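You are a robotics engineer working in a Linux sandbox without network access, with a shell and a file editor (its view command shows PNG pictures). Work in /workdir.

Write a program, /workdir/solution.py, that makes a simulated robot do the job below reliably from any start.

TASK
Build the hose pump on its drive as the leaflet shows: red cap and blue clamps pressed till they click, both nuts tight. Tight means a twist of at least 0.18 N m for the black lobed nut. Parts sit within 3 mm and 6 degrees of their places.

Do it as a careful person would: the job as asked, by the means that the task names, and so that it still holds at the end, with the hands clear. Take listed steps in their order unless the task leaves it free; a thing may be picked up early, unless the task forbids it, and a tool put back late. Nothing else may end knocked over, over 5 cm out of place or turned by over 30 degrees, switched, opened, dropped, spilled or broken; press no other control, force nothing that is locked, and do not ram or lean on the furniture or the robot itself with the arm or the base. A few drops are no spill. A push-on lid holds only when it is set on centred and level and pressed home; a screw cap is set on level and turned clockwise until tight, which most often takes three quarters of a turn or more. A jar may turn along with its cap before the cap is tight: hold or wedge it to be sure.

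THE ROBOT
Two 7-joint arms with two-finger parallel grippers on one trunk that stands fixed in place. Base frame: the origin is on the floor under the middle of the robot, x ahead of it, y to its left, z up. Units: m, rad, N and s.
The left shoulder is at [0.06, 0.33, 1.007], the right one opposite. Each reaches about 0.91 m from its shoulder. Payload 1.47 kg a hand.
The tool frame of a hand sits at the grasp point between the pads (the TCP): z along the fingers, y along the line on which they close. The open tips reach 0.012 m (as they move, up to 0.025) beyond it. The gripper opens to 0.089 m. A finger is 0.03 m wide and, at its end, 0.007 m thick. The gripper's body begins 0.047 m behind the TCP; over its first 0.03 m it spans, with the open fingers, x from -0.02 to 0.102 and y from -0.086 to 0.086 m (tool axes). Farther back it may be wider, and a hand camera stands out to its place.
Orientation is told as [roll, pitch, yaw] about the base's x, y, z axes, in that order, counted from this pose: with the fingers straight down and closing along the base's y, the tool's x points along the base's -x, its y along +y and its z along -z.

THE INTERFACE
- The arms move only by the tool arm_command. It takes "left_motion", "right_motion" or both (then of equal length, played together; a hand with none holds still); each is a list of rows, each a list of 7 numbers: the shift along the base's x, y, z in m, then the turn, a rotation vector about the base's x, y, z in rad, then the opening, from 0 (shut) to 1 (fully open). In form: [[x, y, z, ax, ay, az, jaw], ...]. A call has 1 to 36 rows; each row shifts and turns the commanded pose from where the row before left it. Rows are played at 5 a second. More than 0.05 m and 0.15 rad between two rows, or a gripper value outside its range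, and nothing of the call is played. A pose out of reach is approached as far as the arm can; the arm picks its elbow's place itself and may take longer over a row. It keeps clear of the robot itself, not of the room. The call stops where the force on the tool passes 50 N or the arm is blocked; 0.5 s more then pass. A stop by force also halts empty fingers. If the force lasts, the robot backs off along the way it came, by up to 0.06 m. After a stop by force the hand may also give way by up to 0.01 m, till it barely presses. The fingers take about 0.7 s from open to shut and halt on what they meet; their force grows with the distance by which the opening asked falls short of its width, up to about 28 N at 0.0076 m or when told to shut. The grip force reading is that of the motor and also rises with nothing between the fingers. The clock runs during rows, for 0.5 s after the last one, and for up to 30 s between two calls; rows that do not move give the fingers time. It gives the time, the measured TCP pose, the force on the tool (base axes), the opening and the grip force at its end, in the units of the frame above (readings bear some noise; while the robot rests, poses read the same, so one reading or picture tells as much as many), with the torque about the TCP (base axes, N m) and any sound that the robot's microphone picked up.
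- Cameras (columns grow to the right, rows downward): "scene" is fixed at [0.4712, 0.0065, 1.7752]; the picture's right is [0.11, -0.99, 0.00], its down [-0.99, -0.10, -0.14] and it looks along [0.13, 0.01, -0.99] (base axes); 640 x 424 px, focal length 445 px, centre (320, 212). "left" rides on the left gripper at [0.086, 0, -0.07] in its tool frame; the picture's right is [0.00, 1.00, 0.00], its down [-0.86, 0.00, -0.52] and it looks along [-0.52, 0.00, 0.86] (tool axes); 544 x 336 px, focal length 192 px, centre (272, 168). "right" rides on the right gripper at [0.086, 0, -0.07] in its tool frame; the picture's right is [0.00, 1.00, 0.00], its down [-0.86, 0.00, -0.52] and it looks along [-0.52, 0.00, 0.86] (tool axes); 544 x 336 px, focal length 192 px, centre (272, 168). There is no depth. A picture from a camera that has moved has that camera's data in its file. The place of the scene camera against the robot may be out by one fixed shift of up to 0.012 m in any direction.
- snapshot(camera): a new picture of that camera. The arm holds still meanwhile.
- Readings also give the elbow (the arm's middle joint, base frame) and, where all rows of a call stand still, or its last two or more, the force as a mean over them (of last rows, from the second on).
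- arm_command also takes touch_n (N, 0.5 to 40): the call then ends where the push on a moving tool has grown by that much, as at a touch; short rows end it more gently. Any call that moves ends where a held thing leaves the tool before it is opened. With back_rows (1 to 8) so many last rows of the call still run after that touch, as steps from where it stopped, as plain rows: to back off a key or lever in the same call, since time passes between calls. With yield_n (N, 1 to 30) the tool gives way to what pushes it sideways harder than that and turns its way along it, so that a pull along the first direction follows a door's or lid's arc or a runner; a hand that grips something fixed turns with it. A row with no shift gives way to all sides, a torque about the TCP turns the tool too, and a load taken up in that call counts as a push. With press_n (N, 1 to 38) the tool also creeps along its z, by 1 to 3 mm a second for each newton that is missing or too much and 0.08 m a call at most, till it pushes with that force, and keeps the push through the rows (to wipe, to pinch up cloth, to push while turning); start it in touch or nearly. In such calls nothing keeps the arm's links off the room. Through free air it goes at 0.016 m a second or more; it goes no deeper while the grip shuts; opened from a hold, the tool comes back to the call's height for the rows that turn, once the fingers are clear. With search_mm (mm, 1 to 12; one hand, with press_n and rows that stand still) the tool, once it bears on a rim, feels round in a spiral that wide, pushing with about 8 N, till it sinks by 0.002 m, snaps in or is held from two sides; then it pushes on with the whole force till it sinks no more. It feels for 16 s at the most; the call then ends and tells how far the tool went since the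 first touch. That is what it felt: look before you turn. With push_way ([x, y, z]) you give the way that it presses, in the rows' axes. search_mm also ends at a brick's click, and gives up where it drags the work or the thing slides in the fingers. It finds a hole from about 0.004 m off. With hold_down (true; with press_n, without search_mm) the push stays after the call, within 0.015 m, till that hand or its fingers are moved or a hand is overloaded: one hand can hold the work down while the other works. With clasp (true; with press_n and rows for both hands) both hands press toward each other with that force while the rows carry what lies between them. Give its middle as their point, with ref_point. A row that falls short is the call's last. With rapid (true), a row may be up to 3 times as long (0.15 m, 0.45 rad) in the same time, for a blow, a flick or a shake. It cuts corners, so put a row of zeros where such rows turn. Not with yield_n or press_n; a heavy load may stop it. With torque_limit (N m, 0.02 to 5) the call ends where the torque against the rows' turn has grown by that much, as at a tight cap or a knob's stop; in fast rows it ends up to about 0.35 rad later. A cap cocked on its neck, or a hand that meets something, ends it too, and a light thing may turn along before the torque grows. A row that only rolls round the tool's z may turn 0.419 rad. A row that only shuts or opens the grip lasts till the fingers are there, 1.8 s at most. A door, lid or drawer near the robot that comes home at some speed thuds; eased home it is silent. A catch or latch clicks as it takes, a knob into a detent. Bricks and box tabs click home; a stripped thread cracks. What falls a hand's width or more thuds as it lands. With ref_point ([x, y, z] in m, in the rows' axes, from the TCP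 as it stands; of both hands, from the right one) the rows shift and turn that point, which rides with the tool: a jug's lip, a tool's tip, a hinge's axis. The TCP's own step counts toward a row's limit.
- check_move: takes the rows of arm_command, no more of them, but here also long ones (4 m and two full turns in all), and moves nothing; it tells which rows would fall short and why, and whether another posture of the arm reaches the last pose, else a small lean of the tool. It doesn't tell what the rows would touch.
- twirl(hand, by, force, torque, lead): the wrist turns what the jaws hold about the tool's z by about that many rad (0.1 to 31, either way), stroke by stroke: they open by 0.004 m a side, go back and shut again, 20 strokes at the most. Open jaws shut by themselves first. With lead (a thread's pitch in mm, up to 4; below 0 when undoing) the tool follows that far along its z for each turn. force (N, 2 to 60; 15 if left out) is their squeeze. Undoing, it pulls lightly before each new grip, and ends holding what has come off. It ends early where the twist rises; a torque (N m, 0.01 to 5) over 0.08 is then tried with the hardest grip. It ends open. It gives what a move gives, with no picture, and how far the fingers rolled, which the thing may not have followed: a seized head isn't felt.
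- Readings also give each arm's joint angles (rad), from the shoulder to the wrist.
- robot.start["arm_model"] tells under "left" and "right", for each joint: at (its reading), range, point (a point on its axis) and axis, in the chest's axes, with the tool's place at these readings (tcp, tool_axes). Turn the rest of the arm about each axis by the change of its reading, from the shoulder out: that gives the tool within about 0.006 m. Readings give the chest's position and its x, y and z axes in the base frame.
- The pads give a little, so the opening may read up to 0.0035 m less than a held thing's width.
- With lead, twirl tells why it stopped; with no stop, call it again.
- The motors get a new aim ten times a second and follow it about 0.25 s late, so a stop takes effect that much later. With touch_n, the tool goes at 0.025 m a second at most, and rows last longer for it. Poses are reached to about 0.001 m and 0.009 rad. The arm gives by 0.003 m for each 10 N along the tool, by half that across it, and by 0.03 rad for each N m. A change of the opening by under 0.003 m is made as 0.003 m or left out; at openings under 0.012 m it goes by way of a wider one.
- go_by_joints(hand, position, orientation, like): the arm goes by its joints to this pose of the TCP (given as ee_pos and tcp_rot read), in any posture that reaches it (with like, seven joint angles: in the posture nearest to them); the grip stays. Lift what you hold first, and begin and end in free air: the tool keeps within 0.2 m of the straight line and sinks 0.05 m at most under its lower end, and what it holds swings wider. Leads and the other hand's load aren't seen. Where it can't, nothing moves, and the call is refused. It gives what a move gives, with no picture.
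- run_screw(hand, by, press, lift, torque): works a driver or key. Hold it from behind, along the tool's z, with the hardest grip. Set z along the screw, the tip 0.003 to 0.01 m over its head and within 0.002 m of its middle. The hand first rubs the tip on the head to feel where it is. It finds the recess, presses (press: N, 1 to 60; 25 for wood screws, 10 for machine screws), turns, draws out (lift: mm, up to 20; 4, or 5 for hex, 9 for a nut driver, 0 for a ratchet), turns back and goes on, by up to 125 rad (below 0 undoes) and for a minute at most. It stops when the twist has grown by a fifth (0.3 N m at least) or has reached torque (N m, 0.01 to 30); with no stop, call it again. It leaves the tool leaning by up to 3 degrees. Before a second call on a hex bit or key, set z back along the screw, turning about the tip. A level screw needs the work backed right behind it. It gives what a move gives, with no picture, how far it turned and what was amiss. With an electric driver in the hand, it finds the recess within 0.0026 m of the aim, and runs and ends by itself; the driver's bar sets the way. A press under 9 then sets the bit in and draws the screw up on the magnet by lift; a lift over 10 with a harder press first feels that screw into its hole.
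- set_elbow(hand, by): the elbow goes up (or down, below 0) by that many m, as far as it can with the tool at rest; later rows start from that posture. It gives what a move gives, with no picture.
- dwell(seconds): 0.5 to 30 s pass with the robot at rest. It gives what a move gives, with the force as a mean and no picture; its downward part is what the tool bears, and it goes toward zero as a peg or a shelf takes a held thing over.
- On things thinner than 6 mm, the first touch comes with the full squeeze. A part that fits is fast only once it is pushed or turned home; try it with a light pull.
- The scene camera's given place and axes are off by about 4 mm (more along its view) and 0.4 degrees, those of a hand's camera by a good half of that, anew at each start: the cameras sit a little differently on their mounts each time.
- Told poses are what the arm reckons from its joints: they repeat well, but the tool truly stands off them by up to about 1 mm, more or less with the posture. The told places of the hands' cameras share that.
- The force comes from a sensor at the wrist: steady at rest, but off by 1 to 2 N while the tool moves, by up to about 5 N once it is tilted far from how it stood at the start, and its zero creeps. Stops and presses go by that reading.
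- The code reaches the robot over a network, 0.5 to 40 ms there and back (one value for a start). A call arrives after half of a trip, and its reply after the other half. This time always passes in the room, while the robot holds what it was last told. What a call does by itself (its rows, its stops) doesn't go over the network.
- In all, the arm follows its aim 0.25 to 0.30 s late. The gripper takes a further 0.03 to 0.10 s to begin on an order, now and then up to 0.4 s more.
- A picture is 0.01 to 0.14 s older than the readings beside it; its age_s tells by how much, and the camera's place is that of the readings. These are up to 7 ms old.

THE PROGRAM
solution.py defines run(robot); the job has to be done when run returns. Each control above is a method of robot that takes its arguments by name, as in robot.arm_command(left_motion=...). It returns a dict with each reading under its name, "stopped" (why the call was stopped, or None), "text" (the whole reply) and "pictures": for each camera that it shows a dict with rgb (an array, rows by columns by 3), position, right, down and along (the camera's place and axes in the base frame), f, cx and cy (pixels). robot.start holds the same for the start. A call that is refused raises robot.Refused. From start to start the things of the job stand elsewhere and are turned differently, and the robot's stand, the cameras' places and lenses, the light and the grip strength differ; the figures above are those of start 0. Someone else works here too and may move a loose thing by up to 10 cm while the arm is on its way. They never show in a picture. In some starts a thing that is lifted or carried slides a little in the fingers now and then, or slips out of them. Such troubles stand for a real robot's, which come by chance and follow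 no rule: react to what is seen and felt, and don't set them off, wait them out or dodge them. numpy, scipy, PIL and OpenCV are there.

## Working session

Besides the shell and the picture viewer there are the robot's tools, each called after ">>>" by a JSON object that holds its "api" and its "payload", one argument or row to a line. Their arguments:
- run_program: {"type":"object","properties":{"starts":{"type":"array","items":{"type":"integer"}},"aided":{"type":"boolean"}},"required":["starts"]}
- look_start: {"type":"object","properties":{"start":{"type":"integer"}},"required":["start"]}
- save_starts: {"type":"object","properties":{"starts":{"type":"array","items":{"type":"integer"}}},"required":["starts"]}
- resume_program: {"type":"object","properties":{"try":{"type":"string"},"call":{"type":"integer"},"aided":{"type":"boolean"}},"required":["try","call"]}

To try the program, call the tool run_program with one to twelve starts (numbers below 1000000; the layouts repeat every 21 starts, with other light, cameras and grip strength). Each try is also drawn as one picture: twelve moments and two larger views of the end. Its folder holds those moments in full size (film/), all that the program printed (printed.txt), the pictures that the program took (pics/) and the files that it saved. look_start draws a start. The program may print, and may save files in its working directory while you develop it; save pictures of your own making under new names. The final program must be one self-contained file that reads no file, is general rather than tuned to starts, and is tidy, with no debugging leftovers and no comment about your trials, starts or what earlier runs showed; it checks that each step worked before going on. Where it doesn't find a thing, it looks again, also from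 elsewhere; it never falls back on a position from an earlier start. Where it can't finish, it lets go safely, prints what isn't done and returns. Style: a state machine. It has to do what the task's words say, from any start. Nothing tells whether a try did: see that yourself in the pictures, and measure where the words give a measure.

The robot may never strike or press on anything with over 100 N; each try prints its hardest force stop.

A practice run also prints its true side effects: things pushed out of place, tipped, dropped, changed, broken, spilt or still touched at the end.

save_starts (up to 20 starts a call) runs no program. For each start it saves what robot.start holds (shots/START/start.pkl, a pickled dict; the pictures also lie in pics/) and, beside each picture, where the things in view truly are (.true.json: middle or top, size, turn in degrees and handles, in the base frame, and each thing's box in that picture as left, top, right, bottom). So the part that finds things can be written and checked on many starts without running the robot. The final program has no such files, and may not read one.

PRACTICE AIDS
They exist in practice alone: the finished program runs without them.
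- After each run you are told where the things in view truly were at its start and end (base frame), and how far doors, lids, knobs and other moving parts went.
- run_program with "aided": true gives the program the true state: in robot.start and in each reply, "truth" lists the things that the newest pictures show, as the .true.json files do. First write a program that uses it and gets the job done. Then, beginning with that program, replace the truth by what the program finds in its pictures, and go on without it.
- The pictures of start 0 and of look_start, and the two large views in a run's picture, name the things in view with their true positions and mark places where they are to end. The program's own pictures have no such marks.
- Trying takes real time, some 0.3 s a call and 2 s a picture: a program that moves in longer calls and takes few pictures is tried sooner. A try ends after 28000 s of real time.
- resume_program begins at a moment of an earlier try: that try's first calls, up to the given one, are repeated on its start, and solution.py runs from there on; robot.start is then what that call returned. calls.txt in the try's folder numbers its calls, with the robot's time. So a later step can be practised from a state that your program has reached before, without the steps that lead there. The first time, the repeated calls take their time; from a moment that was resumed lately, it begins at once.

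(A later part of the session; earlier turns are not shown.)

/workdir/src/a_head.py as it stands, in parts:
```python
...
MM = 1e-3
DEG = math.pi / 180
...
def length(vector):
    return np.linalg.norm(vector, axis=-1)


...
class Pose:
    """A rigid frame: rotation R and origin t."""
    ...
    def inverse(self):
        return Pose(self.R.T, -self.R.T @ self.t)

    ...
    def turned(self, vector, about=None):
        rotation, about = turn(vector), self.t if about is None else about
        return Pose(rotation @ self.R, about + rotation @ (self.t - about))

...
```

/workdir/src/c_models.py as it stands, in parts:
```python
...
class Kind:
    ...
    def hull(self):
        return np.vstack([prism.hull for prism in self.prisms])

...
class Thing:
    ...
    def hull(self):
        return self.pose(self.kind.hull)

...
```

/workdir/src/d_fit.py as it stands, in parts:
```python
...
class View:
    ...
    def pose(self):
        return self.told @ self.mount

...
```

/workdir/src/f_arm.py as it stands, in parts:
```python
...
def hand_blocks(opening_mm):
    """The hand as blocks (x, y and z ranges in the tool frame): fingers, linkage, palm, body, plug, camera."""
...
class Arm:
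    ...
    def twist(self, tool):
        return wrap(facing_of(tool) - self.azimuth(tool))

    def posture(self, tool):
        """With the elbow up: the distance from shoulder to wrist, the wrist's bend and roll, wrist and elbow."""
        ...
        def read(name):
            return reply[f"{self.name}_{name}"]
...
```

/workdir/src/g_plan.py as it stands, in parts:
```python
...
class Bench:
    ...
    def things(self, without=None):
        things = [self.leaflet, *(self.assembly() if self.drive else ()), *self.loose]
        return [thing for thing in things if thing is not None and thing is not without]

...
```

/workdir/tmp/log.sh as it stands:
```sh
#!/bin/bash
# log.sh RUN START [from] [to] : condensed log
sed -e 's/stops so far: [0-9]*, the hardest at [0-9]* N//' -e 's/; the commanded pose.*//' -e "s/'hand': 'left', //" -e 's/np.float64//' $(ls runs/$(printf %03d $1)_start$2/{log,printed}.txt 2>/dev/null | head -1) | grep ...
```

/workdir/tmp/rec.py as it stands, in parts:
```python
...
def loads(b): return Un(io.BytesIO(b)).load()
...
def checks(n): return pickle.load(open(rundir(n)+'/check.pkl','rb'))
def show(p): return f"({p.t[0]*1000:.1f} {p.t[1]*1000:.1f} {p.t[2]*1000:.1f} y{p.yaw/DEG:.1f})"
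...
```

```bash
cd /workdir; tmp/log.sh 21 104 | grep -n -E "approach|Setback|stopped|leant" | cut -c1-220 | head -70; tmp/log.sh 21 111 | grep -n -E "approach|Setback|stopped|leant" | cut -c1-220 | head -70;
```

```text
7:#5 call 9 t=26 approach drive (694.7 68.6 740.0 y-20.8) left tilt 0 twist 2 -> (624.7 98.6 740.0 y-20.8)
13:#10 call 23 t=60 approach drive (664.2 82.8 740.0 y-20.5) left tilt 0 twist 2 -> (624.2 102.8 740.0 y-20.5)
19:#15 call 37 t=85 approach rotor (523.6 317.7 740.0 y22.6) left tilt 0 twist -21 -> seat
32:#21 call 57 t=120 approach roller (525.8 178.9 740.0 y0.8) left tilt 0 twist 154 -> seat
45:#27 call 77 t=151 approach roller (492.8 -59.2 740.0 y1.5) left tilt 0 twist -2 -> seat
60:#33 call 98 t=201 approach roller (463.7 -152.3 740.0 y1.9) left tilt 0 twist -23 -> seat
73:#39 call 118 t=233 approach roller (570.0 -101.7 740.0 y3.5) left tilt 0 twist -1 -> seat
86:#45 call 138 t=267 approach plate (699.8 490.7 740.0 y76.7) left tilt 0 twist 18 -> seat
97:   [156] 303s l 5 {'press_n': 12, 'search_mm': 3} p=[633.3 100.6 856.2] F=[ 0.7 -0.3  0.2] Tz=-0.02 w=21.1 the left tool went since the first touch: [-0.0015, 0.0013, -0.0005] | stopped in row 5 (left
101:#51 call 159 t=306 approach cap (582.0 -377.0 740.0 y-2.0) right tilt 0 twist 3 -> (520.0 -110.0 740.0 y30.0)
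109:#55 call 175 t=342 approach cap (520.4 -109.6 740.0 y30.0) left tilt 0 twist -1 -> seat
120:   [195] 379s l 5 {'press_n': 12, 'search_mm': 3} p=[633.9  99.6 872.5] F=[0.4 0.  1. ] Tz=-0.01 w=16.3 the left tool went since the first touch: [-0.0006, 0.0003, -0.0066] | stopped in row 5 (left ha
128:#62 call 203 t=394 approach clamp (638.8 -85.8 740.0 y140.7) right tilt 60 twist 29 -> (504.8 -93.0 756.3 y120.0)
136:#66 call 219 t=434 approach clamp (504.9 -93.0 756.3 y120.0) left tilt 0 twist -17 -> seat
147:   [238] 471s l 5 {'press_n': 12, 'search_mm': 3} p=[642.5  36.4 838.5] F=[0.5 0.  0.9] Tz=0.00 w=12.0 the left tool went since the first touch: [-0.0005, 0.0007, -0.006] | stopped in row 5 (left hand
154:#73 call 245 t=484 approach clamp (468.4 -202.0 740.0 y-83.9) right tilt 0 twist -11 -> (490.0 -150.0 739.8 y-30.0)
161:#77 call 260 t=516 approach clamp (490.5 -150.0 739.8 y-30.0) left tilt 60 twist -73 -> (484.8 -153.0 756.3 y120.0)
164:   [269] 539s l 10 {'touch_n': 6} p=[ 502.2 -139.9  792.1] F=[ 0.5 -0.1 -0.7] Tz=-0.07 w=40.0 the left forearm leant on something, up to 53 N | hardest press of base, trunk or arm so far: 51 N | stops
165:Setback: the fingers met something at the clamp.
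171:#85 call 277 t=561 approach clamp (488.7 -150.8 739.8 y-30.8) right tilt 60 twist -145 -> (484.8 -153.0 756.3 y120.0)
178:#89 call 294 t=606 approach clamp (484.8 -153.0 756.3 y120.0) left tilt 0 twist -12 -> seat
195:#96 call 321 t=660 approach track (719.1 293.7 740.0 y131.5) left tilt 0 twist 40 -> seat
208:#102 call 341 t=694 approach cover (648.8 -190.5 740.0 y164.2) right tilt 0 twist 1 -> (540.0 -142.4 740.0 y-180.0)
215:#106 call 356 t=726 approach cover (540.4 -141.5 740.0 y-180.0) left tilt 0 twist -1 -> seat
228:#112 call 378 t=767 approach nut (556.1 0.9 740.0 y42.9) left tilt 0 twist -59 -> seat
244:#119 call 399 t=953 approach nut (473.3 -290.8 740.0 y2.3) right tilt 0 twist -3 -> (490.3 -189.8 740.0 y30.0)
251:Setback: something lies where the nut was to go.
262:#130 call 425 t=1010 approach nut (542.7 -134.7 740.0 y30.3) left tilt 0 twist -1 -> seat
7:#5 call 9 t=24 approach nut (636.8 190.1 740.0 y68.1) left tilt 0 twist -23 -> (659.7 510.3 740.0 y135.0)
14:#9 call 22 t=60 approach drive (770.4 235.1 740.0 y-88.6) left tilt 10 twist 9 -> (710.4 235.1 740.0 y-88.6)
19:#14 call 37 t=88 approach drive (735.4 235.9 740.0 y-88.5) left tilt 0 twist 9 -> (715.4 245.9 740.0 y-88.5)
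24:#19 call 51 t=112 approach rotor (687.5 391.1 740.0 y64.8) left tilt 0 twist 59 -> seat
37:#25 call 71 t=147 approach roller (569.5 208.8 740.0 y3.2) left tilt 0 twist -73 -> seat
50:#31 call 91 t=177 approach roller (587.8 103.7 740.0 y1.5) left tilt 0 twist -5 -> seat
63:#37 call 111 t=208 approach roller (570.6 -33.7 740.0 y4.8) left tilt 0 twist -5 -> seat
74:   [129] 244s l 5 {'press_n': 12, 'search_mm': 3} p=[692.8 224.9 834.3] F=[0.2 0.2 0.4] Tz=-0.01 w=19.5 the left tool went since the first touch: [-0.0017, -0.0006, -0.0011] | stopped in row 5 (left h
78:#43 call 132 t=248 approach roller (723.7 57.7 740.0 y3.0) left tilt 10 twist -5 -> (650.0 50.0 740.0 y-0.0)
85:#47 call 146 t=273 approach roller (650.3 50.2 740.0 y-0.0) left tilt 0 twist -5 -> seat
98:#53 call 166 t=307 approach plate (579.8 411.8 740.0 y7.5) left tilt 0 twist -1 -> seat
111:#59 call 186 t=340 approach cap (715.1 115.3 740.0 y0.7) left tilt 0 twist -41 -> seat
122:   [204] 375s l 5 {'press_n': 12, 'search_mm': 3} p=[712.2 246.3 870.4] F=[0.  0.2 0.7] Tz=0.03 w=16.5 the left tool went since the first touch: [-0.0008, 0.0001, -0.0012] | heard: snap | stopped in r
126:#66 call 206 t=378 approach clamp (574.4 259.3 740.0 y-0.9) left tilt 60 twist -85 -> (584.8 397.0 756.3 y120.0)
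130:Setback: the fingers met something at the clamp.
136:#74 call 220 t=413 approach clamp (573.4 258.3 740.0 y-0.1) left tilt 60 twist -84 -> (584.8 397.0 756.3 y120.0)
140:Setback: the fingers met something at the clamp.
146:#82 call 235 t=455 approach clamp (573.6 257.9 740.0 y-0.1) left tilt 60 twist -84 -> (584.8 397.0 756.3 y120.0)
150:Setback: the fingers met something at the clamp.
156:#90 call 250 t=496 approach clamp (573.3 258.3 740.0 y-0.1) left tilt 60 twist -84 -> (584.8 397.0 756.3 y120.0)
160:Setback: the fingers met something at the clamp.
166:#98 call 265 t=538 approach clamp (573.4 258.2 740.0 y-0.1) left tilt 60 twist -84 -> (584.8 397.0 756.3 y120.0)
170:Setback: the fingers met something at the clamp.
176:#106 call 280 t=579 approach clamp (573.5 258.3 740.0 y-0.2) left tilt 60 twist -84 -> (584.8 397.0 756.3 y120.0)
180:Setback: the fingers met something at the clamp.
186:#114 call 295 t=620 approach clamp (573.6 258.4 740.0 y-0.2) left tilt 60 twist -84 -> (584.8 397.0 756.3 y120.0)
190:Setback: the fingers met something at the clamp.
196:#122 call 310 t=662 approach clamp (573.2 258.2 740.0 y-0.2) left tilt 60 twist -84 -> (584.8 397.0 756.3 y120.0)
200:Setback: the fingers met something at the clamp.
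206:#130 call 325 t=703 approach clamp (573.5 258.2 740.0 y-0.3) left tilt 60 twist -84 -> (584.8 397.0 756.3 y120.0)
213:#134 call 339 t=738 approach clamp (584.6 397.2 756.3 y120.0) left tilt 0 twist 22 -> seat
230:#141 call 364 t=783 approach clamp (784.1 3.7 740.0 y-77.7) right tilt 30 twist -12 -> (600.0 50.0 739.8 y30.0)
238:#145 call 381 t=820 approach clamp (600.0 49.8 739.8 y30.0) left tilt 60 twist -34 -> (600.0 56.0 756.3 y-0.0)
245:#149 call 398 t=862 approach clamp (599.8 56.4 756.3 y-0.0) left tilt 0 twist 27 -> seat
256:   [416] 898s l 5 {'press_n': 12, 'search_mm': 3} p=[655.4 274.5 838.7] F=[-1.   0.7  2. ] Tz=0.01 w=12.0 the left tool went since the first touch: [-0.002, -0.0008, 0.0003] | stopped in row 5 (left h
267:#156 call 427 t=920 approach track (868.2 458.4 740.0 y-20.2) left tilt 30 twist 18 -> (722.6 418.8 740.0 y-80.0)
274:#160 call 441 t=948 approach track (723.0 419.1 740.0 y-80.0) left tilt 0 twist -2 -> seat
287:#166 call 461 t=986 approach cover (667.6 -102.5 740.0 y-68.8) right tilt 0 twist 1 -> (643.4 -3.9 740.0 y-60.0)
294:#170 call 476 t=1018 approach cover (644.3 -3.1 740.0 y-60.0) left tilt 0 twist -0 -> seat
307:#176 call 498 t=1060 approach nut (660.0 510.5 740.0 y135.1) left tilt 0 twist -2 -> seat
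322:   [518] 1246s l twirl {'by': 9.268, 'force': 15, 'torque': 0.26, 'lead': 1.0} p=[714.6 182.8 868.9] F=[-0.1  0.1  0.1] Tz=0.02 w=39.3 fingers rolled: 3.421 | strokes: 4 | stopped: the twist at the wr
324:#183 call 519 t=1248 approach nut (566.7 -155.3 740.0 y44.3) left tilt 0 twist -2 -> seat
338:   [539] 1434s l twirl {'by': 9.966000000000001, 'force': 15, 'torque': 0.26, 'lead': 1.0} p=[712.6 308.9 872. ] F=[-0.5  0.2  0.2] Tz=0.02 w=38.4 fingers rolled: 5.76 | strokes: 4 | stopped: the twis
```

```bash
cd /workdir; tmp/log.sh 21 111 120 132 ; grep -n "forearm" runs/021_start101/log.txt | head -3 | cut -c1-700; grep -n "forearm" runs/021_start104/log.txt | cut -c1-700; sed -n 126,130p runs/021_start111/log.txt | cut -c1-700; ls runs/021_start111/film runs/021_start104/film; python -c "
import pickle
st=pickle.load(open('shots/0/start.pkl','rb')); import pprint; pprint.pprint(st['arm_model']['left']); print(st.keys())"
```

```text
   [203] 368s l 15 {'touch_n': 5} p=[712.9 246.2 877.5] F=[-0.2  0.1 -0.1] Tz=0.00 w=16.5 TOUCH 10
      off seat [[0.04 0.01 7.1 ] [ 0.33 -0.08  0.32]]
   [204] 375s l 5 {'press_n': 12, 'search_mm': 3} p=[712.2 246.3 870.4] F=[0.  0.2 0.7] Tz=0.03 w=16.5 the left tool went since the first touch: [-0.0008, 0.0001, -0.0012] | heard: snap | stopped in r
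      off seat [[-0.66  0.11  0.  ] [ 0.2  -1.58  0.61]]
#63 call 205 t=376 press 
#64 call 205 t=376 leave 
#66 call 206 t=378 approach clamp (574.4 259.3 740.0 y-0.9) left tilt 60 twist -85 -> (584.8 397.0 756.3 y120.0)
      refine (574.3 259.8 740.0 y-0.0) 0.61 TRUE[-0.3 -0.8  0. ] tilt 90
#67 call 211 t=389 grasp 
   [213] 392s l 11 {'touch_n': 6} p=[574.1 278.7 779.7] F=[-0.9  1.2  0.5] Tz=0.10 w=39.6 TOUCH 10
Setback: the fingers met something at the clamp.
#68 call 213 t=392 recover 
#69 call 214 t=395 survey 
289:   [420] 824s l 10 {'touch_n': 6} p=[618.7 -54.  790.6] F=[-0.1  0.1  0. ] Tz=0.01 w=40.1 the left forearm leant on something, up to 13 N | stops so far: 1 | stopped in row 6 (left hand): the arm was blocked; the commanded pose is now the measured one
306:   [448] 887s l 11 {'touch_n': 6} p=[624.1 -55.6 808.3] F=[-0.1 -0.3  0. ] Tz=-0.02 w=40.1 the left forearm leant on something, up to 55 N | hardest press of base, trunk or arm so far: 54 N | stops so far: 2 | stopped in row 7 (left hand): the arm was blocked (forearm on something outside); the commanded pose is now the measured one
324:   [477] 956s l 10 {'touch_n': 6} p=[624.4 -62.8 813.8] F=[ 0.   0.1 -0.3] Tz=-0.01 w=40.1 the left forearm leant on something, up to 58 N | hardest press of base, trunk or arm so far: 58 N | stops so far: 3 | stopped in row 8 (left hand): the arm was blocked (forearm on something outside); the commanded pose is now the measured one
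169:   [269] 539s l 10 {'touch_n': 6} p=[ 502.2 -139.9  792.1] F=[ 0.5 -0.1 -0.7] Tz=-0.07 w=40.0 the left forearm leant on something, up to 53 N | hardest press of base, trunk or arm so far: 51 N | stops so far: 1 | stopped in row 10 (left hand): the arm was blocked (forearm on something outside); the commanded pose is now the measured one
#63 call 205 t=376 press 
#64 call 205 t=376 leave 
#66 call 206 t=378 approach clamp (574.4 259.3 740.0 y-0.9) left tilt 60 twist -85 -> (584.8 397.0 756.3 y120.0)
      refine (574.3 259.8 740.0 y-0.0) 0.61 TRUE[-0.3 -0.8  0. ] tilt 90
#67 call 211 t=389 grasp 
runs/021_start104/film:
00_0s.png
01_52s.png
02_90s.png
03_131s.png
04_197s.png
05_278s.png
06_347s.png
07_484s.png
08_645s.png
09_856s.png
10_1000s.png
11_1197s.png

runs/021_start111/film:
00_0s.png
01_65s.png
02_104s.png
03_183s.png
04_258s.png
05_403s.png
06_527s.png
07_690s.png
08_771s.png
09_955s.png
10_1151s.png
11_1443s.png
{'at': [0.6723, -0.3084, -0.26599, 2.21011, -0.08465, 1.23081, -2.69531],
 'axis': [[0.0, 0.0, -1.0],
          [0.6228, 0.7824, 0.0],
          [0.2375, -0.1891, -0.9528],
          [0.405, 0.9108, -0.0798],
          [-0.8503, 0.4073, 0.3335],
          [0.432, 0.9019, 0.0],
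          [0.0, 0.0, 1.0]],
 'point': [[0.06, 0.33, 0.0],
           [0.06, 0.33, 0.0],
           [-0.0096, 0.3854, 0.2792],
           [0.0368, 0.3661, 0.2945],
           [0.354, 0.2214, 0.2531],
           [0.354, 0.2214, 0.2531],
           [0.4226, 0.1886, 0.1561]],
 'range': [[-3.05433, 3.05433],
           [-2.02458, 2.05949],
           [-3.05433, 3.05433],
           [-0.05236, 3.15905],
           [-3.05433, 3.05433],
           [-1.65806, 3.10669],
           [-3.05433, 3.05433]],
 'slides': [False, False, False, False, False, False, False],
 'tcp': [0.4226, 0.1886, 0.0063],
 'tool_axes': [[-1.0, 0.0004, 0.0], [0.0004, 1.0, 0.0], [0.0, 0.0, -1.0]]}
dict_keys(['stopped', 'text', 'time', 'left_ee_pos', 'left_tcp_rot', 'left_contact_force', 'left_ft_torque', 'left_width', 'left_gripper_force', 'left_joint angles', 'left_elbow', 'right_ee_pos', 'right_tcp_rot', 'right_contact_force', 'right_ft_torque', 'right_width', 'right_gripper_force', 'right_joint angles', 'right_elbow', 'chest position', 'chest axes', 'pictures', 'arm_model'])
```

View /workdir/runs/021_start101/film.png

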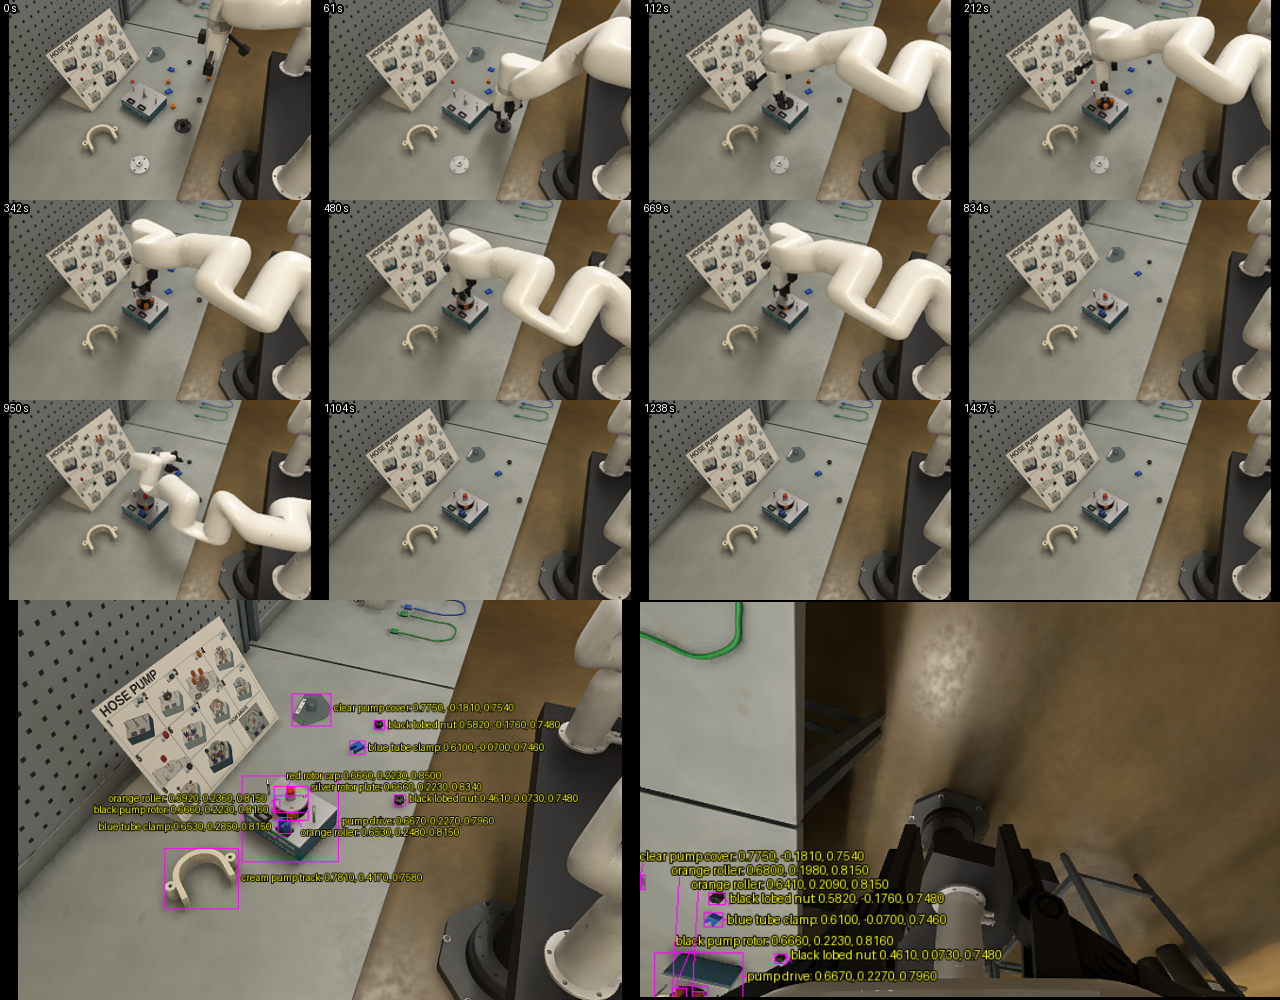

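View /workdir/runs/021_start101/film/08_950s.png

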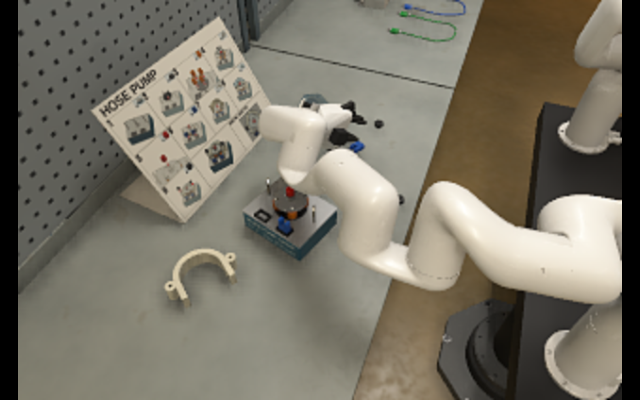

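```bash
cd /workdir; cat > tmp/t15.py <<'EOF'
exec(open('/workdir/tmp/rec.py').read())
np.set_printoptions(precision=3,suppress=True,linewidth=200)
st=pickle.load(open('/workdir/shots/0/start.pkl','rb'))
def fk(name,q):
    m=st['arm_model'][name]; T=Pose(); pts=[]; axes=[]
    for a,p,q0,q1 in zip(m['axis'],m['point'],m['at'],q):
        a=np.array(a);p=np.array(p)
        pts.append(T(p)+st['chest position']); axes.append(T.R@a)
        T=T@Pose().turned(a*(q1-q0),p)
    return np.array(pts),np.array(axes),T(np.array(m['tcp']))+st['chest position']
if __name__=='__main__':
  for s in range(100,112):
    C=checks((21,s))
    for k,(n,name,b) in enumerate(C):
        if name in('recover','set_down','choose') and k and C[k-1][1] in('grasp','set_down'):
            j=loads(b)
            if j.plan and (j.plan.grip.tilt>0.6):
                a=j.plan.grip.arm; pts,axes,tcp=fk(a.name,a.joints); span,bend,roll,wrist,elbow=a.posture(a.pose)
                print(s,k,name,a.name,'tw',round(a.twist(a.pose)/DEG),'tilt',round((math.pi-a.pose.lean)/DEG),'q',a.joints.round(2),'elbow',pts[3],'model',elbow,'wrist',pts[4],'model',wrist)
EOF
python tmp/t15.py
```

```text
100 102 set_down left tw 47 tilt 60 q [ 1.13  1.29 -0.37  0.94 -1.02  0.67  1.88] elbow [0.204 0.072 1.042] model [0.228 0.087 1.049] wrist [ 0.415 -0.176  0.911] model [ 0.408 -0.174  0.899]
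100 103 choose left tw -103 tilt 30 q [ 0.72  0.88  0.4   1.27 -0.92  1.18 -1.21] elbow [0.24  0.146 1.156] model [0.201 0.12  1.165] wrist [ 0.4   -0.149  1.051] model [ 0.383 -0.153  1.041]
100 117 set_down right tw 133 tilt 60 q [-0.04  1.1   0.12  1.13  0.42  1.83 -2.63] elbow [ 0.345 -0.334  1.094] model [ 0.345 -0.324  1.095] wrist [ 0.663 -0.313  0.948] model [ 0.662 -0.318  0.945]
100 118 choose right tw 11 tilt 30 q [ 0.65  0.7  -0.37  1.49  0.12  1.5  -0.27] elbow [ 0.253 -0.208  1.199] model [ 0.268 -0.249  1.204] wrist [ 0.57  -0.121  1.076] model [ 0.573 -0.129  1.077]
101 124 set_down left tw 82 tilt 60 q [ 0.57  0.99  0.32  1.41 -1.29  1.48  2.42] elbow [0.28  0.168 1.126] model [0.247 0.136 1.134] wrist [ 0.459 -0.07   0.94 ] model [ 0.445 -0.068  0.929]
101 125 choose left tw -63 tilt 30 q [ 0.26  1.08  0.75  1.02 -0.99  1.69 -0.62] elbow [0.317 0.223 1.113] model [0.275 0.17  1.137] wrist [ 0.565 -0.021  1.069] model [ 0.549 -0.035  1.061]
101 139 recover left tw -85 tilt 60 q [-0.17  1.51  1.16  0.96 -0.17  1.24 -1.73] elbow [0.358 0.332 1.004] model [0.34  0.247 1.065] wrist [0.655 0.163 0.925] model [0.655 0.153 0.941]
101 151 recover left tw -86 tilt 60 q [-0.19  1.67  1.5   0.9  -0.55  1.34 -1.6 ] elbow [0.356 0.334 0.974] model [0.34  0.247 1.065] wrist [0.662 0.168 0.932] model [0.66  0.153 0.956]
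101 163 recover left tw -85 tilt 60 q [-0.18  1.63  1.44  0.9  -0.47  1.31 -1.62] elbow [0.357 0.33  0.983] model [0.339 0.245 1.067] wrist [0.662 0.161 0.939] model [0.659 0.147 0.96 ]
101 175 recover left tw -85 tilt 60 q [-0.19  1.63  1.42  0.92 -0.46  1.29 -1.63] elbow [0.356 0.335 0.981] model [0.34  0.247 1.066] wrist [0.66  0.166 0.929] model [0.659 0.152 0.953]
101 187 recover left tw -85 tilt 60 q [-0.18  1.62  1.43  0.9  -0.46  1.31 -1.62] elbow [0.357 0.33  0.984] model [0.339 0.245 1.067] wrist [0.662 0.161 0.939] model [0.66  0.148 0.961]
101 199 recover left tw -85 tilt 60 q [-0.18  1.63  1.4   0.91 -0.45  1.29 -1.64] elbow [0.357 0.332 0.982] model [0.34  0.246 1.063] wrist [0.661 0.166 0.93 ] model [0.66  0.151 0.951]
101 211 recover left tw -86 tilt 60 q [-0.15  1.64  1.42  0.85 -0.46  1.34 -1.65] elbow [0.356 0.323 0.98 ] model [0.342 0.247 1.054] wrist [0.665 0.164 0.929] model [0.664 0.151 0.949]
101 223 recover left tw -86 tilt 60 q [-0.18  1.65  1.44  0.9  -0.49  1.31 -1.63] elbow [0.356 0.33  0.978] model [0.341 0.246 1.062] wrist [0.662 0.164 0.93 ] model [0.66  0.151 0.952]
101 235 recover left tw -86 tilt 60 q [-0.17  1.64  1.44  0.87 -0.48  1.33 -1.64] elbow [0.356 0.328 0.979] model [0.341 0.247 1.059] wrist [0.664 0.166 0.93 ] model [0.662 0.152 0.952]
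102 60 set_down left tw -41 tilt 38 q [-0.03  1.23  0.49  1.    0.14  0.56 -1.08] elbow [0.352 0.313 1.062] model [0.344 0.268 1.074] wrist [0.664 0.205 0.943] model [0.664 0.199 0.947]
102 61 choose left tw -55 tilt 38 q [-0.64  0.78  0.74  1.77  0.26  0.48 -1.41] elbow [0.269 0.443 1.187] model [0.275 0.342 1.213] wrist [0.562 0.368 1.008] model [0.567 0.358 1.018]
102 75 set_down right tw 94 tilt 60 q [-0.39  1.61  1.28  1.   -0.37  1.38 -1.77] elbow [ 0.349 -0.395  0.982] model [ 0.35  -0.295  1.062] wrist [ 0.669 -0.272  0.903] model [ 0.671 -0.256  0.923]
102 76 choose right tw -85 tilt 30 q [0.01 0.85 0.4  1.33 0.23 1.14 1.23] elbow [ 0.312 -0.307  1.163] model [ 0.301 -0.265  1.17 ] wrist [ 0.62  -0.181  1.05 ] model [ 0.62  -0.179  1.051]
102 90 set_down right tw 94 tilt 60 q [-0.27  1.34  0.78  1.03  0.2   1.35 -2.01] elbow [ 0.353 -0.372  1.038] model [ 0.35  -0.299  1.067] wrist [ 0.667 -0.271  0.918] model [ 0.669 -0.266  0.924]
102 91 choose right tw -85 tilt 25 q [ 0.45  0.79 -0.24  1.35  0.63  1.22  1.04] elbow [ 0.285 -0.235  1.177] model [ 0.293 -0.264  1.18 ] wrist [ 0.61  -0.16   1.066] model [ 0.61  -0.173  1.06 ]
103 72 set_down left tw -61 tilt 60 q [-0.9   1.16  1.11  2.24  0.24  0.31 -1.93] elbow [0.27  0.518 1.103] model [0.26  0.296 1.225] wrist [0.441 0.278 0.913] model [0.462 0.262 0.939]
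103 73 choose left tw 0 tilt 30 q [ 0.47  0.87  0.09  1.16 -0.06  1.64  0.04] elbow [0.287 0.209 1.157] model [0.282 0.201 1.157] wrist [0.579 0.031 1.077] model [0.578 0.029 1.077]
103 87 set_down right tw -92 tilt 60 q [ 1.03  1.   -0.19  1.37 -0.81  1.37  2.36] elbow [ 0.209 -0.1    1.123] model [ 0.226 -0.113  1.126] wrist [0.41  0.12  0.937] model [0.403 0.119 0.931]
103 88 choose right tw 87 tilt 27 q [ 0.28  0.7   0.6   1.61 -0.89  1.24 -0.87] elbow [ 0.265 -0.241  1.203] model [ 0.214 -0.187  1.218] wrist [0.463 0.017 1.069] model [0.444 0.026 1.061]
104 64 set_down right tw 28 tilt 60 q [-0.65  1.18  0.88  2.17 -0.43 -0.48 -0.85] elbow [ 0.31  -0.47   1.089] model [ 0.263 -0.271  1.217] wrist [ 0.43  -0.247  0.846] model [ 0.472 -0.21   0.941]
104 65 choose right tw 2 tilt 30 q [ 0.12  0.91  0.61  1.24 -0.4   1.66  0.21] elbow [ 0.312 -0.27   1.154] model [ 0.278 -0.211  1.171] wrist [ 0.586 -0.064  1.076] model [ 0.575 -0.049  1.077]
104 79 recover left tw -74 tilt 60 q [-0.25  1.41  1.17  1.53 -0.16  0.8  -1.65] elbow [0.355 0.356 1.034] model [0.29  0.202 1.147] wrist [0.542 0.082 0.918] model [0.542 0.062 0.948]
104 87 set_down right tw -144 tilt 60 q [ 0.35  1.27  0.6   0.92 -0.82  2.14  2.96] elbow [ 0.325 -0.203  1.053] model [ 0.294 -0.157  1.072] wrist [0.575 0.024 0.957] model [0.558 0.039 0.95 ]
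104 88 choose right tw 6 tilt 26 q [-0.41  1.04  1.22  1.57 -0.81  1.69  0.45] elbow [ 0.319 -0.39   1.141] model [ 0.246 -0.246  1.224] wrist [ 0.563 -0.145  1.078] model [ 0.539 -0.114  1.081]
106 79 set_down right tw 95 tilt 60 q [-0.52  1.47  1.14  1.24 -0.22  1.28 -1.83] elbow [ 0.339 -0.435  1.014] model [ 0.342 -0.306  1.1  ] wrist [ 0.644 -0.298  0.908] model [ 0.648 -0.281  0.93 ]
106 80 choose right tw -54 tilt 30 q [0.14 1.01 0.27 0.97 0.17 1.54 0.81] elbow [ 0.331 -0.278  1.12 ] model [ 0.325 -0.259  1.122] wrist [ 0.659 -0.169  1.063] model [ 0.659 -0.168  1.063]
106 94 set_down right tw 97 tilt 60 q [-0.61  1.52  1.22  1.29 -0.32  1.31 -1.79] elbow [ 0.329 -0.457  1.003] model [ 0.339 -0.315  1.109] wrist [ 0.637 -0.319  0.906] model [ 0.642 -0.299  0.932]
106 95 choose right tw -52 tilt 30 q [0.04 0.95 0.38 1.11 0.08 1.48 0.82] elbow [ 0.325 -0.301  1.139] model [ 0.316 -0.267  1.144] wrist [ 0.649 -0.188  1.063] model [ 0.649 -0.185  1.065]
106 111 set_down right tw -4 tilt 38 q [ 0.08  1.23  0.41  1.   -0.85  0.38  0.56] elbow [ 0.35  -0.287  1.061] model [ 0.336 -0.239  1.074] wrist [ 0.654 -0.167  0.934] model [ 0.638 -0.14   0.927]
106 112 choose right tw -17 tilt 37 q [ 0.64  1.17  0.42  0.92 -0.93  0.6   0.82] elbow [ 0.278 -0.14   1.078] model [ 0.247 -0.114  1.089] wrist [0.487 0.13  0.995] model [0.467 0.14  0.986]
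107 60 set_down right tw 68 tilt 60 q [-0.51  1.18  1.06  2.01  0.17  0.52 -1.89] elbow [ 0.327 -0.428  1.094] model [ 0.267 -0.238  1.2  ] wrist [ 0.469 -0.164  0.911] model [ 0.479 -0.144  0.935]
107 61 choose right tw -72 tilt 26 q [0.26 0.78 0.44 1.41 0.11 1.2  1.11] elbow [ 0.287 -0.247  1.181] model [ 0.26  -0.205  1.189] wrist [ 0.542 -0.036  1.065] model [ 0.54  -0.031  1.067]
107 71 set_down left tw 93 tilt 60 q [ 1.25  1.22 -0.2   0.97 -0.77  1.48  2.21] elbow [0.162 0.055 1.059] model [0.175 0.061 1.062] wrist [ 0.308 -0.236  0.929] model [ 0.302 -0.236  0.923]
107 72 choose left tw 74 tilt 30 q [0.37 1.02 0.44 1.01 0.11 1.36 1.15] elbow [0.308 0.209 1.119] model [0.287 0.178 1.126] wrist [ 0.575 -0.011  1.056] model [ 0.573 -0.014  1.058]
107 88 set_down right tw -2 tilt 38 q [-0.01  1.23  0.42  1.   -0.84  0.37  0.52] elbow [ 0.352 -0.311  1.06 ] model [ 0.342 -0.261  1.074] wrist [ 0.665 -0.214  0.932] model [ 0.651 -0.184  0.925]
107 89 choose right tw -57 tilt 35 q [ 0.23  0.48  0.48  1.97 -1.16  0.86  1.98] elbow [ 0.226 -0.265  1.246] model [ 0.19  -0.224  1.253] wrist [ 0.425 -0.053  1.051] model [ 0.405 -0.049  1.037]
108 70 set_down right tw 39 tilt 60 q [-0.55  1.37  1.03  1.94 -0.58 -0.09 -0.95] elbow [ 0.333 -0.445  1.038] model [ 0.275 -0.236  1.19 ] wrist [ 0.475 -0.184  0.851] model [ 0.493 -0.141  0.932]
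108 71 choose right tw -94 tilt 25 q [0.16 1.01 0.49 1.07 0.03 1.16 1.51] elbow [ 0.325 -0.263  1.125] model [ 0.306 -0.222  1.135] wrist [ 0.622 -0.09   1.052] model [ 0.619 -0.084  1.055]
108 81 set_down right tw -40 tilt 60 q [ 0.19  0.7   0.43  2.01 -2.03  1.    2.5 ] elbow [ 0.277 -0.267  1.201] model [ 0.245 -0.215  1.21 ] wrist [ 0.438 -0.091  0.944] model [ 0.431 -0.098  0.937]
108 82 choose right tw -53 tilt 30 q [-0.16  1.15  0.89  0.99 -0.36  1.56  1.04] elbow [ 0.344 -0.334  1.097] model [ 0.323 -0.262  1.129] wrist [ 0.663 -0.192  1.058] model [ 0.657 -0.175  1.065]
109 67 set_down left tw 49 tilt 60 q [ 0.61  0.9   0.5   1.68 -1.87  1.14  2.33] elbow [0.257 0.161 1.153] model [0.197 0.12  1.168] wrist [ 0.342 -0.101  0.936] model [ 0.336 -0.093  0.925]
109 68 choose left tw -52 tilt 30 q [ 0.42  1.14  0.87  0.94 -1.03  1.8  -0.46] elbow [0.3   0.18  1.098] model [0.248 0.134 1.129] wrist [ 0.506 -0.104  1.072] model [ 0.487 -0.116  1.066]
109 78 set_down left tw -34 tilt 60 q [-0.14  1.59  1.13  1.48 -1.1   0.09 -0.48] elbow [0.356 0.323 0.978] model [0.265 0.159 1.138] wrist [0.5   0.038 0.832] model [ 0.475 -0.017  0.917]
109 79 choose left tw -52 tilt 30 q [ 0.46  1.11  0.77  0.94 -0.95  1.78 -0.49] elbow [0.295 0.173 1.102] model [0.248 0.132 1.127] wrist [ 0.503 -0.107  1.071] model [ 0.486 -0.118  1.065]
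109 112 set_down right tw -9 tilt 45 q [ 0.14  1.39  0.32  0.73 -0.95  0.35  0.74] elbow [ 0.352 -0.272  1.01 ] model [ 0.345 -0.244  1.021] wrist [ 0.672 -0.172  0.906] model [ 0.659 -0.149  0.897]
109 113 choose right tw -58 tilt 45 q [ 0.46  0.7   0.29  1.65 -1.27  0.96  2.05] elbow [ 0.257 -0.216  1.199] model [ 0.231 -0.187  1.204] wrist [ 0.471 -0.     1.023] model [0.455 0.001 1.009]
110 71 set_down right tw 123 tilt 60 q [-0.39  0.98  0.4   1.44  0.33  1.58 -2.5 ] elbow [ 0.318 -0.413  1.13 ] model [ 0.325 -0.359  1.139] wrist [ 0.616 -0.394  0.945] model [ 0.618 -0.392  0.947]
110 72 choose right tw 9 tilt 30 q [ 0.42  0.84 -0.04  1.21 -0.04  1.61 -0.13] elbow [ 0.292 -0.229  1.164] model [ 0.293 -0.233  1.164] wrist [ 0.607 -0.101  1.074] model [ 0.607 -0.102  1.074]
110 82 set_down right tw 117 tilt 60 q [-0.64  1.11  0.49  1.25  0.31  1.59 -2.37] elbow [ 0.302 -0.479  1.096] model [ 0.323 -0.425  1.109] wrist [ 0.611 -0.533  0.938] model [ 0.613 -0.53   0.941]
110 83 choose right tw 9 tilt 30 q [ 0.36  0.83  0.05  1.23 -0.09  1.61 -0.1 ] elbow [ 0.295 -0.239  1.166] model [ 0.292 -0.233  1.166] wrist [ 0.606 -0.104  1.075] model [ 0.605 -0.102  1.074]
111 68 recover left tw -84 tilt 60 q [-0.82  0.82  0.64  1.88  0.66  1.   -2.34] elbow [0.25  0.486 1.176] model [0.28  0.395 1.197] wrist [0.517 0.465 0.949] model [0.519 0.465 0.95 ]
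111 76 recover left tw -84 tilt 60 q [-1.33  1.55  1.29  1.9  -0.53  0.94 -1.54] elbow [0.178 0.603 1.   ] model [0.279 0.394 1.198] wrist [0.497 0.492 0.902] model [0.519 0.464 0.951]
111 84 recover left tw -84 tilt 59 q [-1.32  1.52  1.27  1.9  -0.49  0.93 -1.56] elbow [0.181 0.602 1.008] model [0.279 0.393 1.199] wrist [0.497 0.49  0.904] model [0.519 0.462 0.951]
111 92 recover left tw -85 tilt 60 q [-1.32  1.52  1.28  1.88 -0.49  0.95 -1.57] elbow [0.183 0.601 1.006] model [0.281 0.395 1.196] wrist [0.501 0.493 0.904] model [0.522 0.465 0.951]
111 100 recover left tw -84 tilt 60 q [-1.33  1.53  1.28  1.89 -0.5   0.93 -1.57] elbow [0.18  0.602 1.005] model [0.28  0.394 1.197] wrist [0.497 0.491 0.903] model [0.52  0.464 0.95 ]
111 108 recover left tw -84 tilt 60 q [-1.32  1.52  1.27  1.9  -0.49  0.93 -1.56] elbow [0.18  0.602 1.007] model [0.28  0.394 1.198] wrist [0.497 0.492 0.903] model [0.52  0.464 0.951]
111 116 recover left tw -84 tilt 60 q [-1.32  1.52  1.28  1.89 -0.49  0.94 -1.56] elbow [0.181 0.602 1.005] model [0.28  0.394 1.197] wrist [0.498 0.491 0.903] model [0.52  0.464 0.95 ]
111 124 recover left tw -84 tilt 60 q [-1.32  1.52  1.28  1.89 -0.49  0.94 -1.56] elbow [0.18  0.602 1.005] model [0.28  0.394 1.197] wrist [0.498 0.492 0.904] model [0.52  0.465 0.951]
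111 132 set_down left tw -83 tilt 60 q [-1.33  1.54  1.25  1.9  -0.5   0.91 -1.57] elbow [0.179 0.603 1.   ] model [0.284 0.396 1.192] wrist [0.493 0.49  0.89 ] model [0.516 0.463 0.937]
111 133 choose left tw 22 tilt 30 q [-0.52  0.95  0.53  1.12 -0.21  1.64  0.48] elbow [0.303 0.439 1.14 ] model [0.314 0.387 1.152] wrist [0.646 0.475 1.073] model [0.648 0.463 1.075]
111 147 set_down left tw -33 tilt 60 q [-0.74  1.27  1.03  2.24 -0.22 -0.35 -1.23] elbow [0.303 0.492 1.067] model [0.256 0.267 1.222] wrist [0.414 0.226 0.867] model [0.456 0.202 0.94 ]
111 148 choose left tw -61 tilt 30 q [ 0.56  0.96  0.2   1.03 -0.56  1.54 -0.74] elbow [0.284 0.178 1.132] model [0.271 0.162 1.134] wrist [ 0.547 -0.046  1.067] model [ 0.54  -0.052  1.062]
```

```bash
cd /workdir; cat > tmp/t16.py <<'EOF'
exec(open('/workdir/tmp/rec.py').read())
np.set_printoptions(precision=1,suppress=True,linewidth=200)
C=checks((21,111))
for k in (68,76,84,132):
    j=loads(C[k][2]); a=j.left; B=j.bench; th=j.plan.thing
    print(k,C[k][1],show(a.pose),show(j.plan.grip.tool),show(B.drive.pose))
    blocks=hand_blocks(40)*MM
    for t in B.things(without=th):
        local=a.pose.inverse()(t.hull)[:,None]
        gaps=length(np.maximum(np.maximum(blocks[:,:,0]-local,local-blocks[:,:,1]),0))
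        i,b=np.unravel_index(gaps.argmin(),gaps.shape)
        if gaps.min()<0.03: print('  ',t.kind.name,round(gaps.min()/MM,1),'block',blocks[b].ravel()/MM,'local',local[i,0]/MM,'world',t.hull[i]/MM)
EOF
python tmp/t16.py; grep -n "TOUCH 1[01]" runs/021_start111/log.txt | sed -n 1,30p | grep "w=39\|w=40" | cut -c1-200; sed -n 203,216p runs/021_start111/log.txt | cut -c1-200
```

```text
68 recover (574.1 278.7 779.7 y-90.8) (574.3 278.0 767.1 y-90.0) (713.6 245.9 740.0 y-88.8)
   drive 5.5 block [-12.   12.  -63.  -39.  -77.  -28.1] local [ -9.8 -68.5 -42.1] world [642.3 320.2 793. ]
76 recover (575.0 278.2 780.1 y-90.4) (574.3 278.0 767.1 y-89.7) (713.7 245.9 740.0 y-88.8)
   drive 4.8 block [-12.   12.  -63.  -39.  -77.  -28.1] local [-10.3 -67.8 -42. ] world [642.4 320.2 793. ]
84 recover (573.3 277.3 779.6 y-89.9) (573.8 277.5 767.1 y-89.6) (713.8 245.7 740.0 y-88.7)
   drive 6.4 block [-12.   12.  -63.  -39.  -77.  -28.1] local [-10.  -69.4 -43.2] world [642.5 319.9 793. ]
132 set_down (572.6 277.5 766.8 y-88.9) (573.1 277.1 767.1 y-89.4) (713.8 245.8 740.0 y-88.8)
   drive 7.7 block [-12.   12.  -63.  -39.  -77.  -28.1] local [  6.6 -70.7 -51.3] world [642.5 320.1 798. ]
131:   [213] 392s l 11 {'touch_n': 6} p=[574.1 278.7 779.7] F=[-0.9  1.2  0.5] Tz=0.10 w=39.6 TOUCH 10
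174:   [272] 555s l 11 {'touch_n': 6} p=[574.6 277.9 779.9] F=[-0.5  0.5  0.3] Tz=0.05 w=39.9 TOUCH 10
185:   [287] 596s l 11 {'touch_n': 6} p=[573.6 278.  779.9] F=[-3.   1.3  0.5] Tz=0.24 w=39.6 TOUCH 10
#120 call 310 t=662 search 
#122 call 310 t=662 approach clamp (573.2 258.2 740.0 y-0.2) left tilt 60 twist -84 -> (584.8 397.0 756.3 y120.0)
      refine (574.1 259.7 740.0 y-0.4) 0.59 TRUE[-0.1 -0.7  0. ] tilt 90
#123 call 315 t=676 grasp 
   [317] 680s l 10 {'touch_n': 6} p=[573.4 278.2 780.2] F=[-2.6  1.3  0.3] Tz=0.22 w=39.6 TOUCH 9
Setback: the fingers met something at the clamp.
#124 call 317 t=680 recover 
#125 call 318 t=682 survey 
   [320] 693s l go_by_joints  p=[ 197.3  705.4 1007.2] F=[-0.4  0.1 -0.4] Tz=0.02 w=39.9 
#126 call 321 t=693 measure_drive 
#127 call 325 t=703 take_stock 
#128 call 325 t=703 search 
#130 call 325 t=703 approach clamp (573.5 258.2 740.0 y-0.3) left tilt 60 twist -84 -> (584.8 397.0 756.3 y120.0)
      refine (573.3 259.0 740.0 y0.6) 0.60 TRUE[0.7 0.  0. ] tilt 90
```

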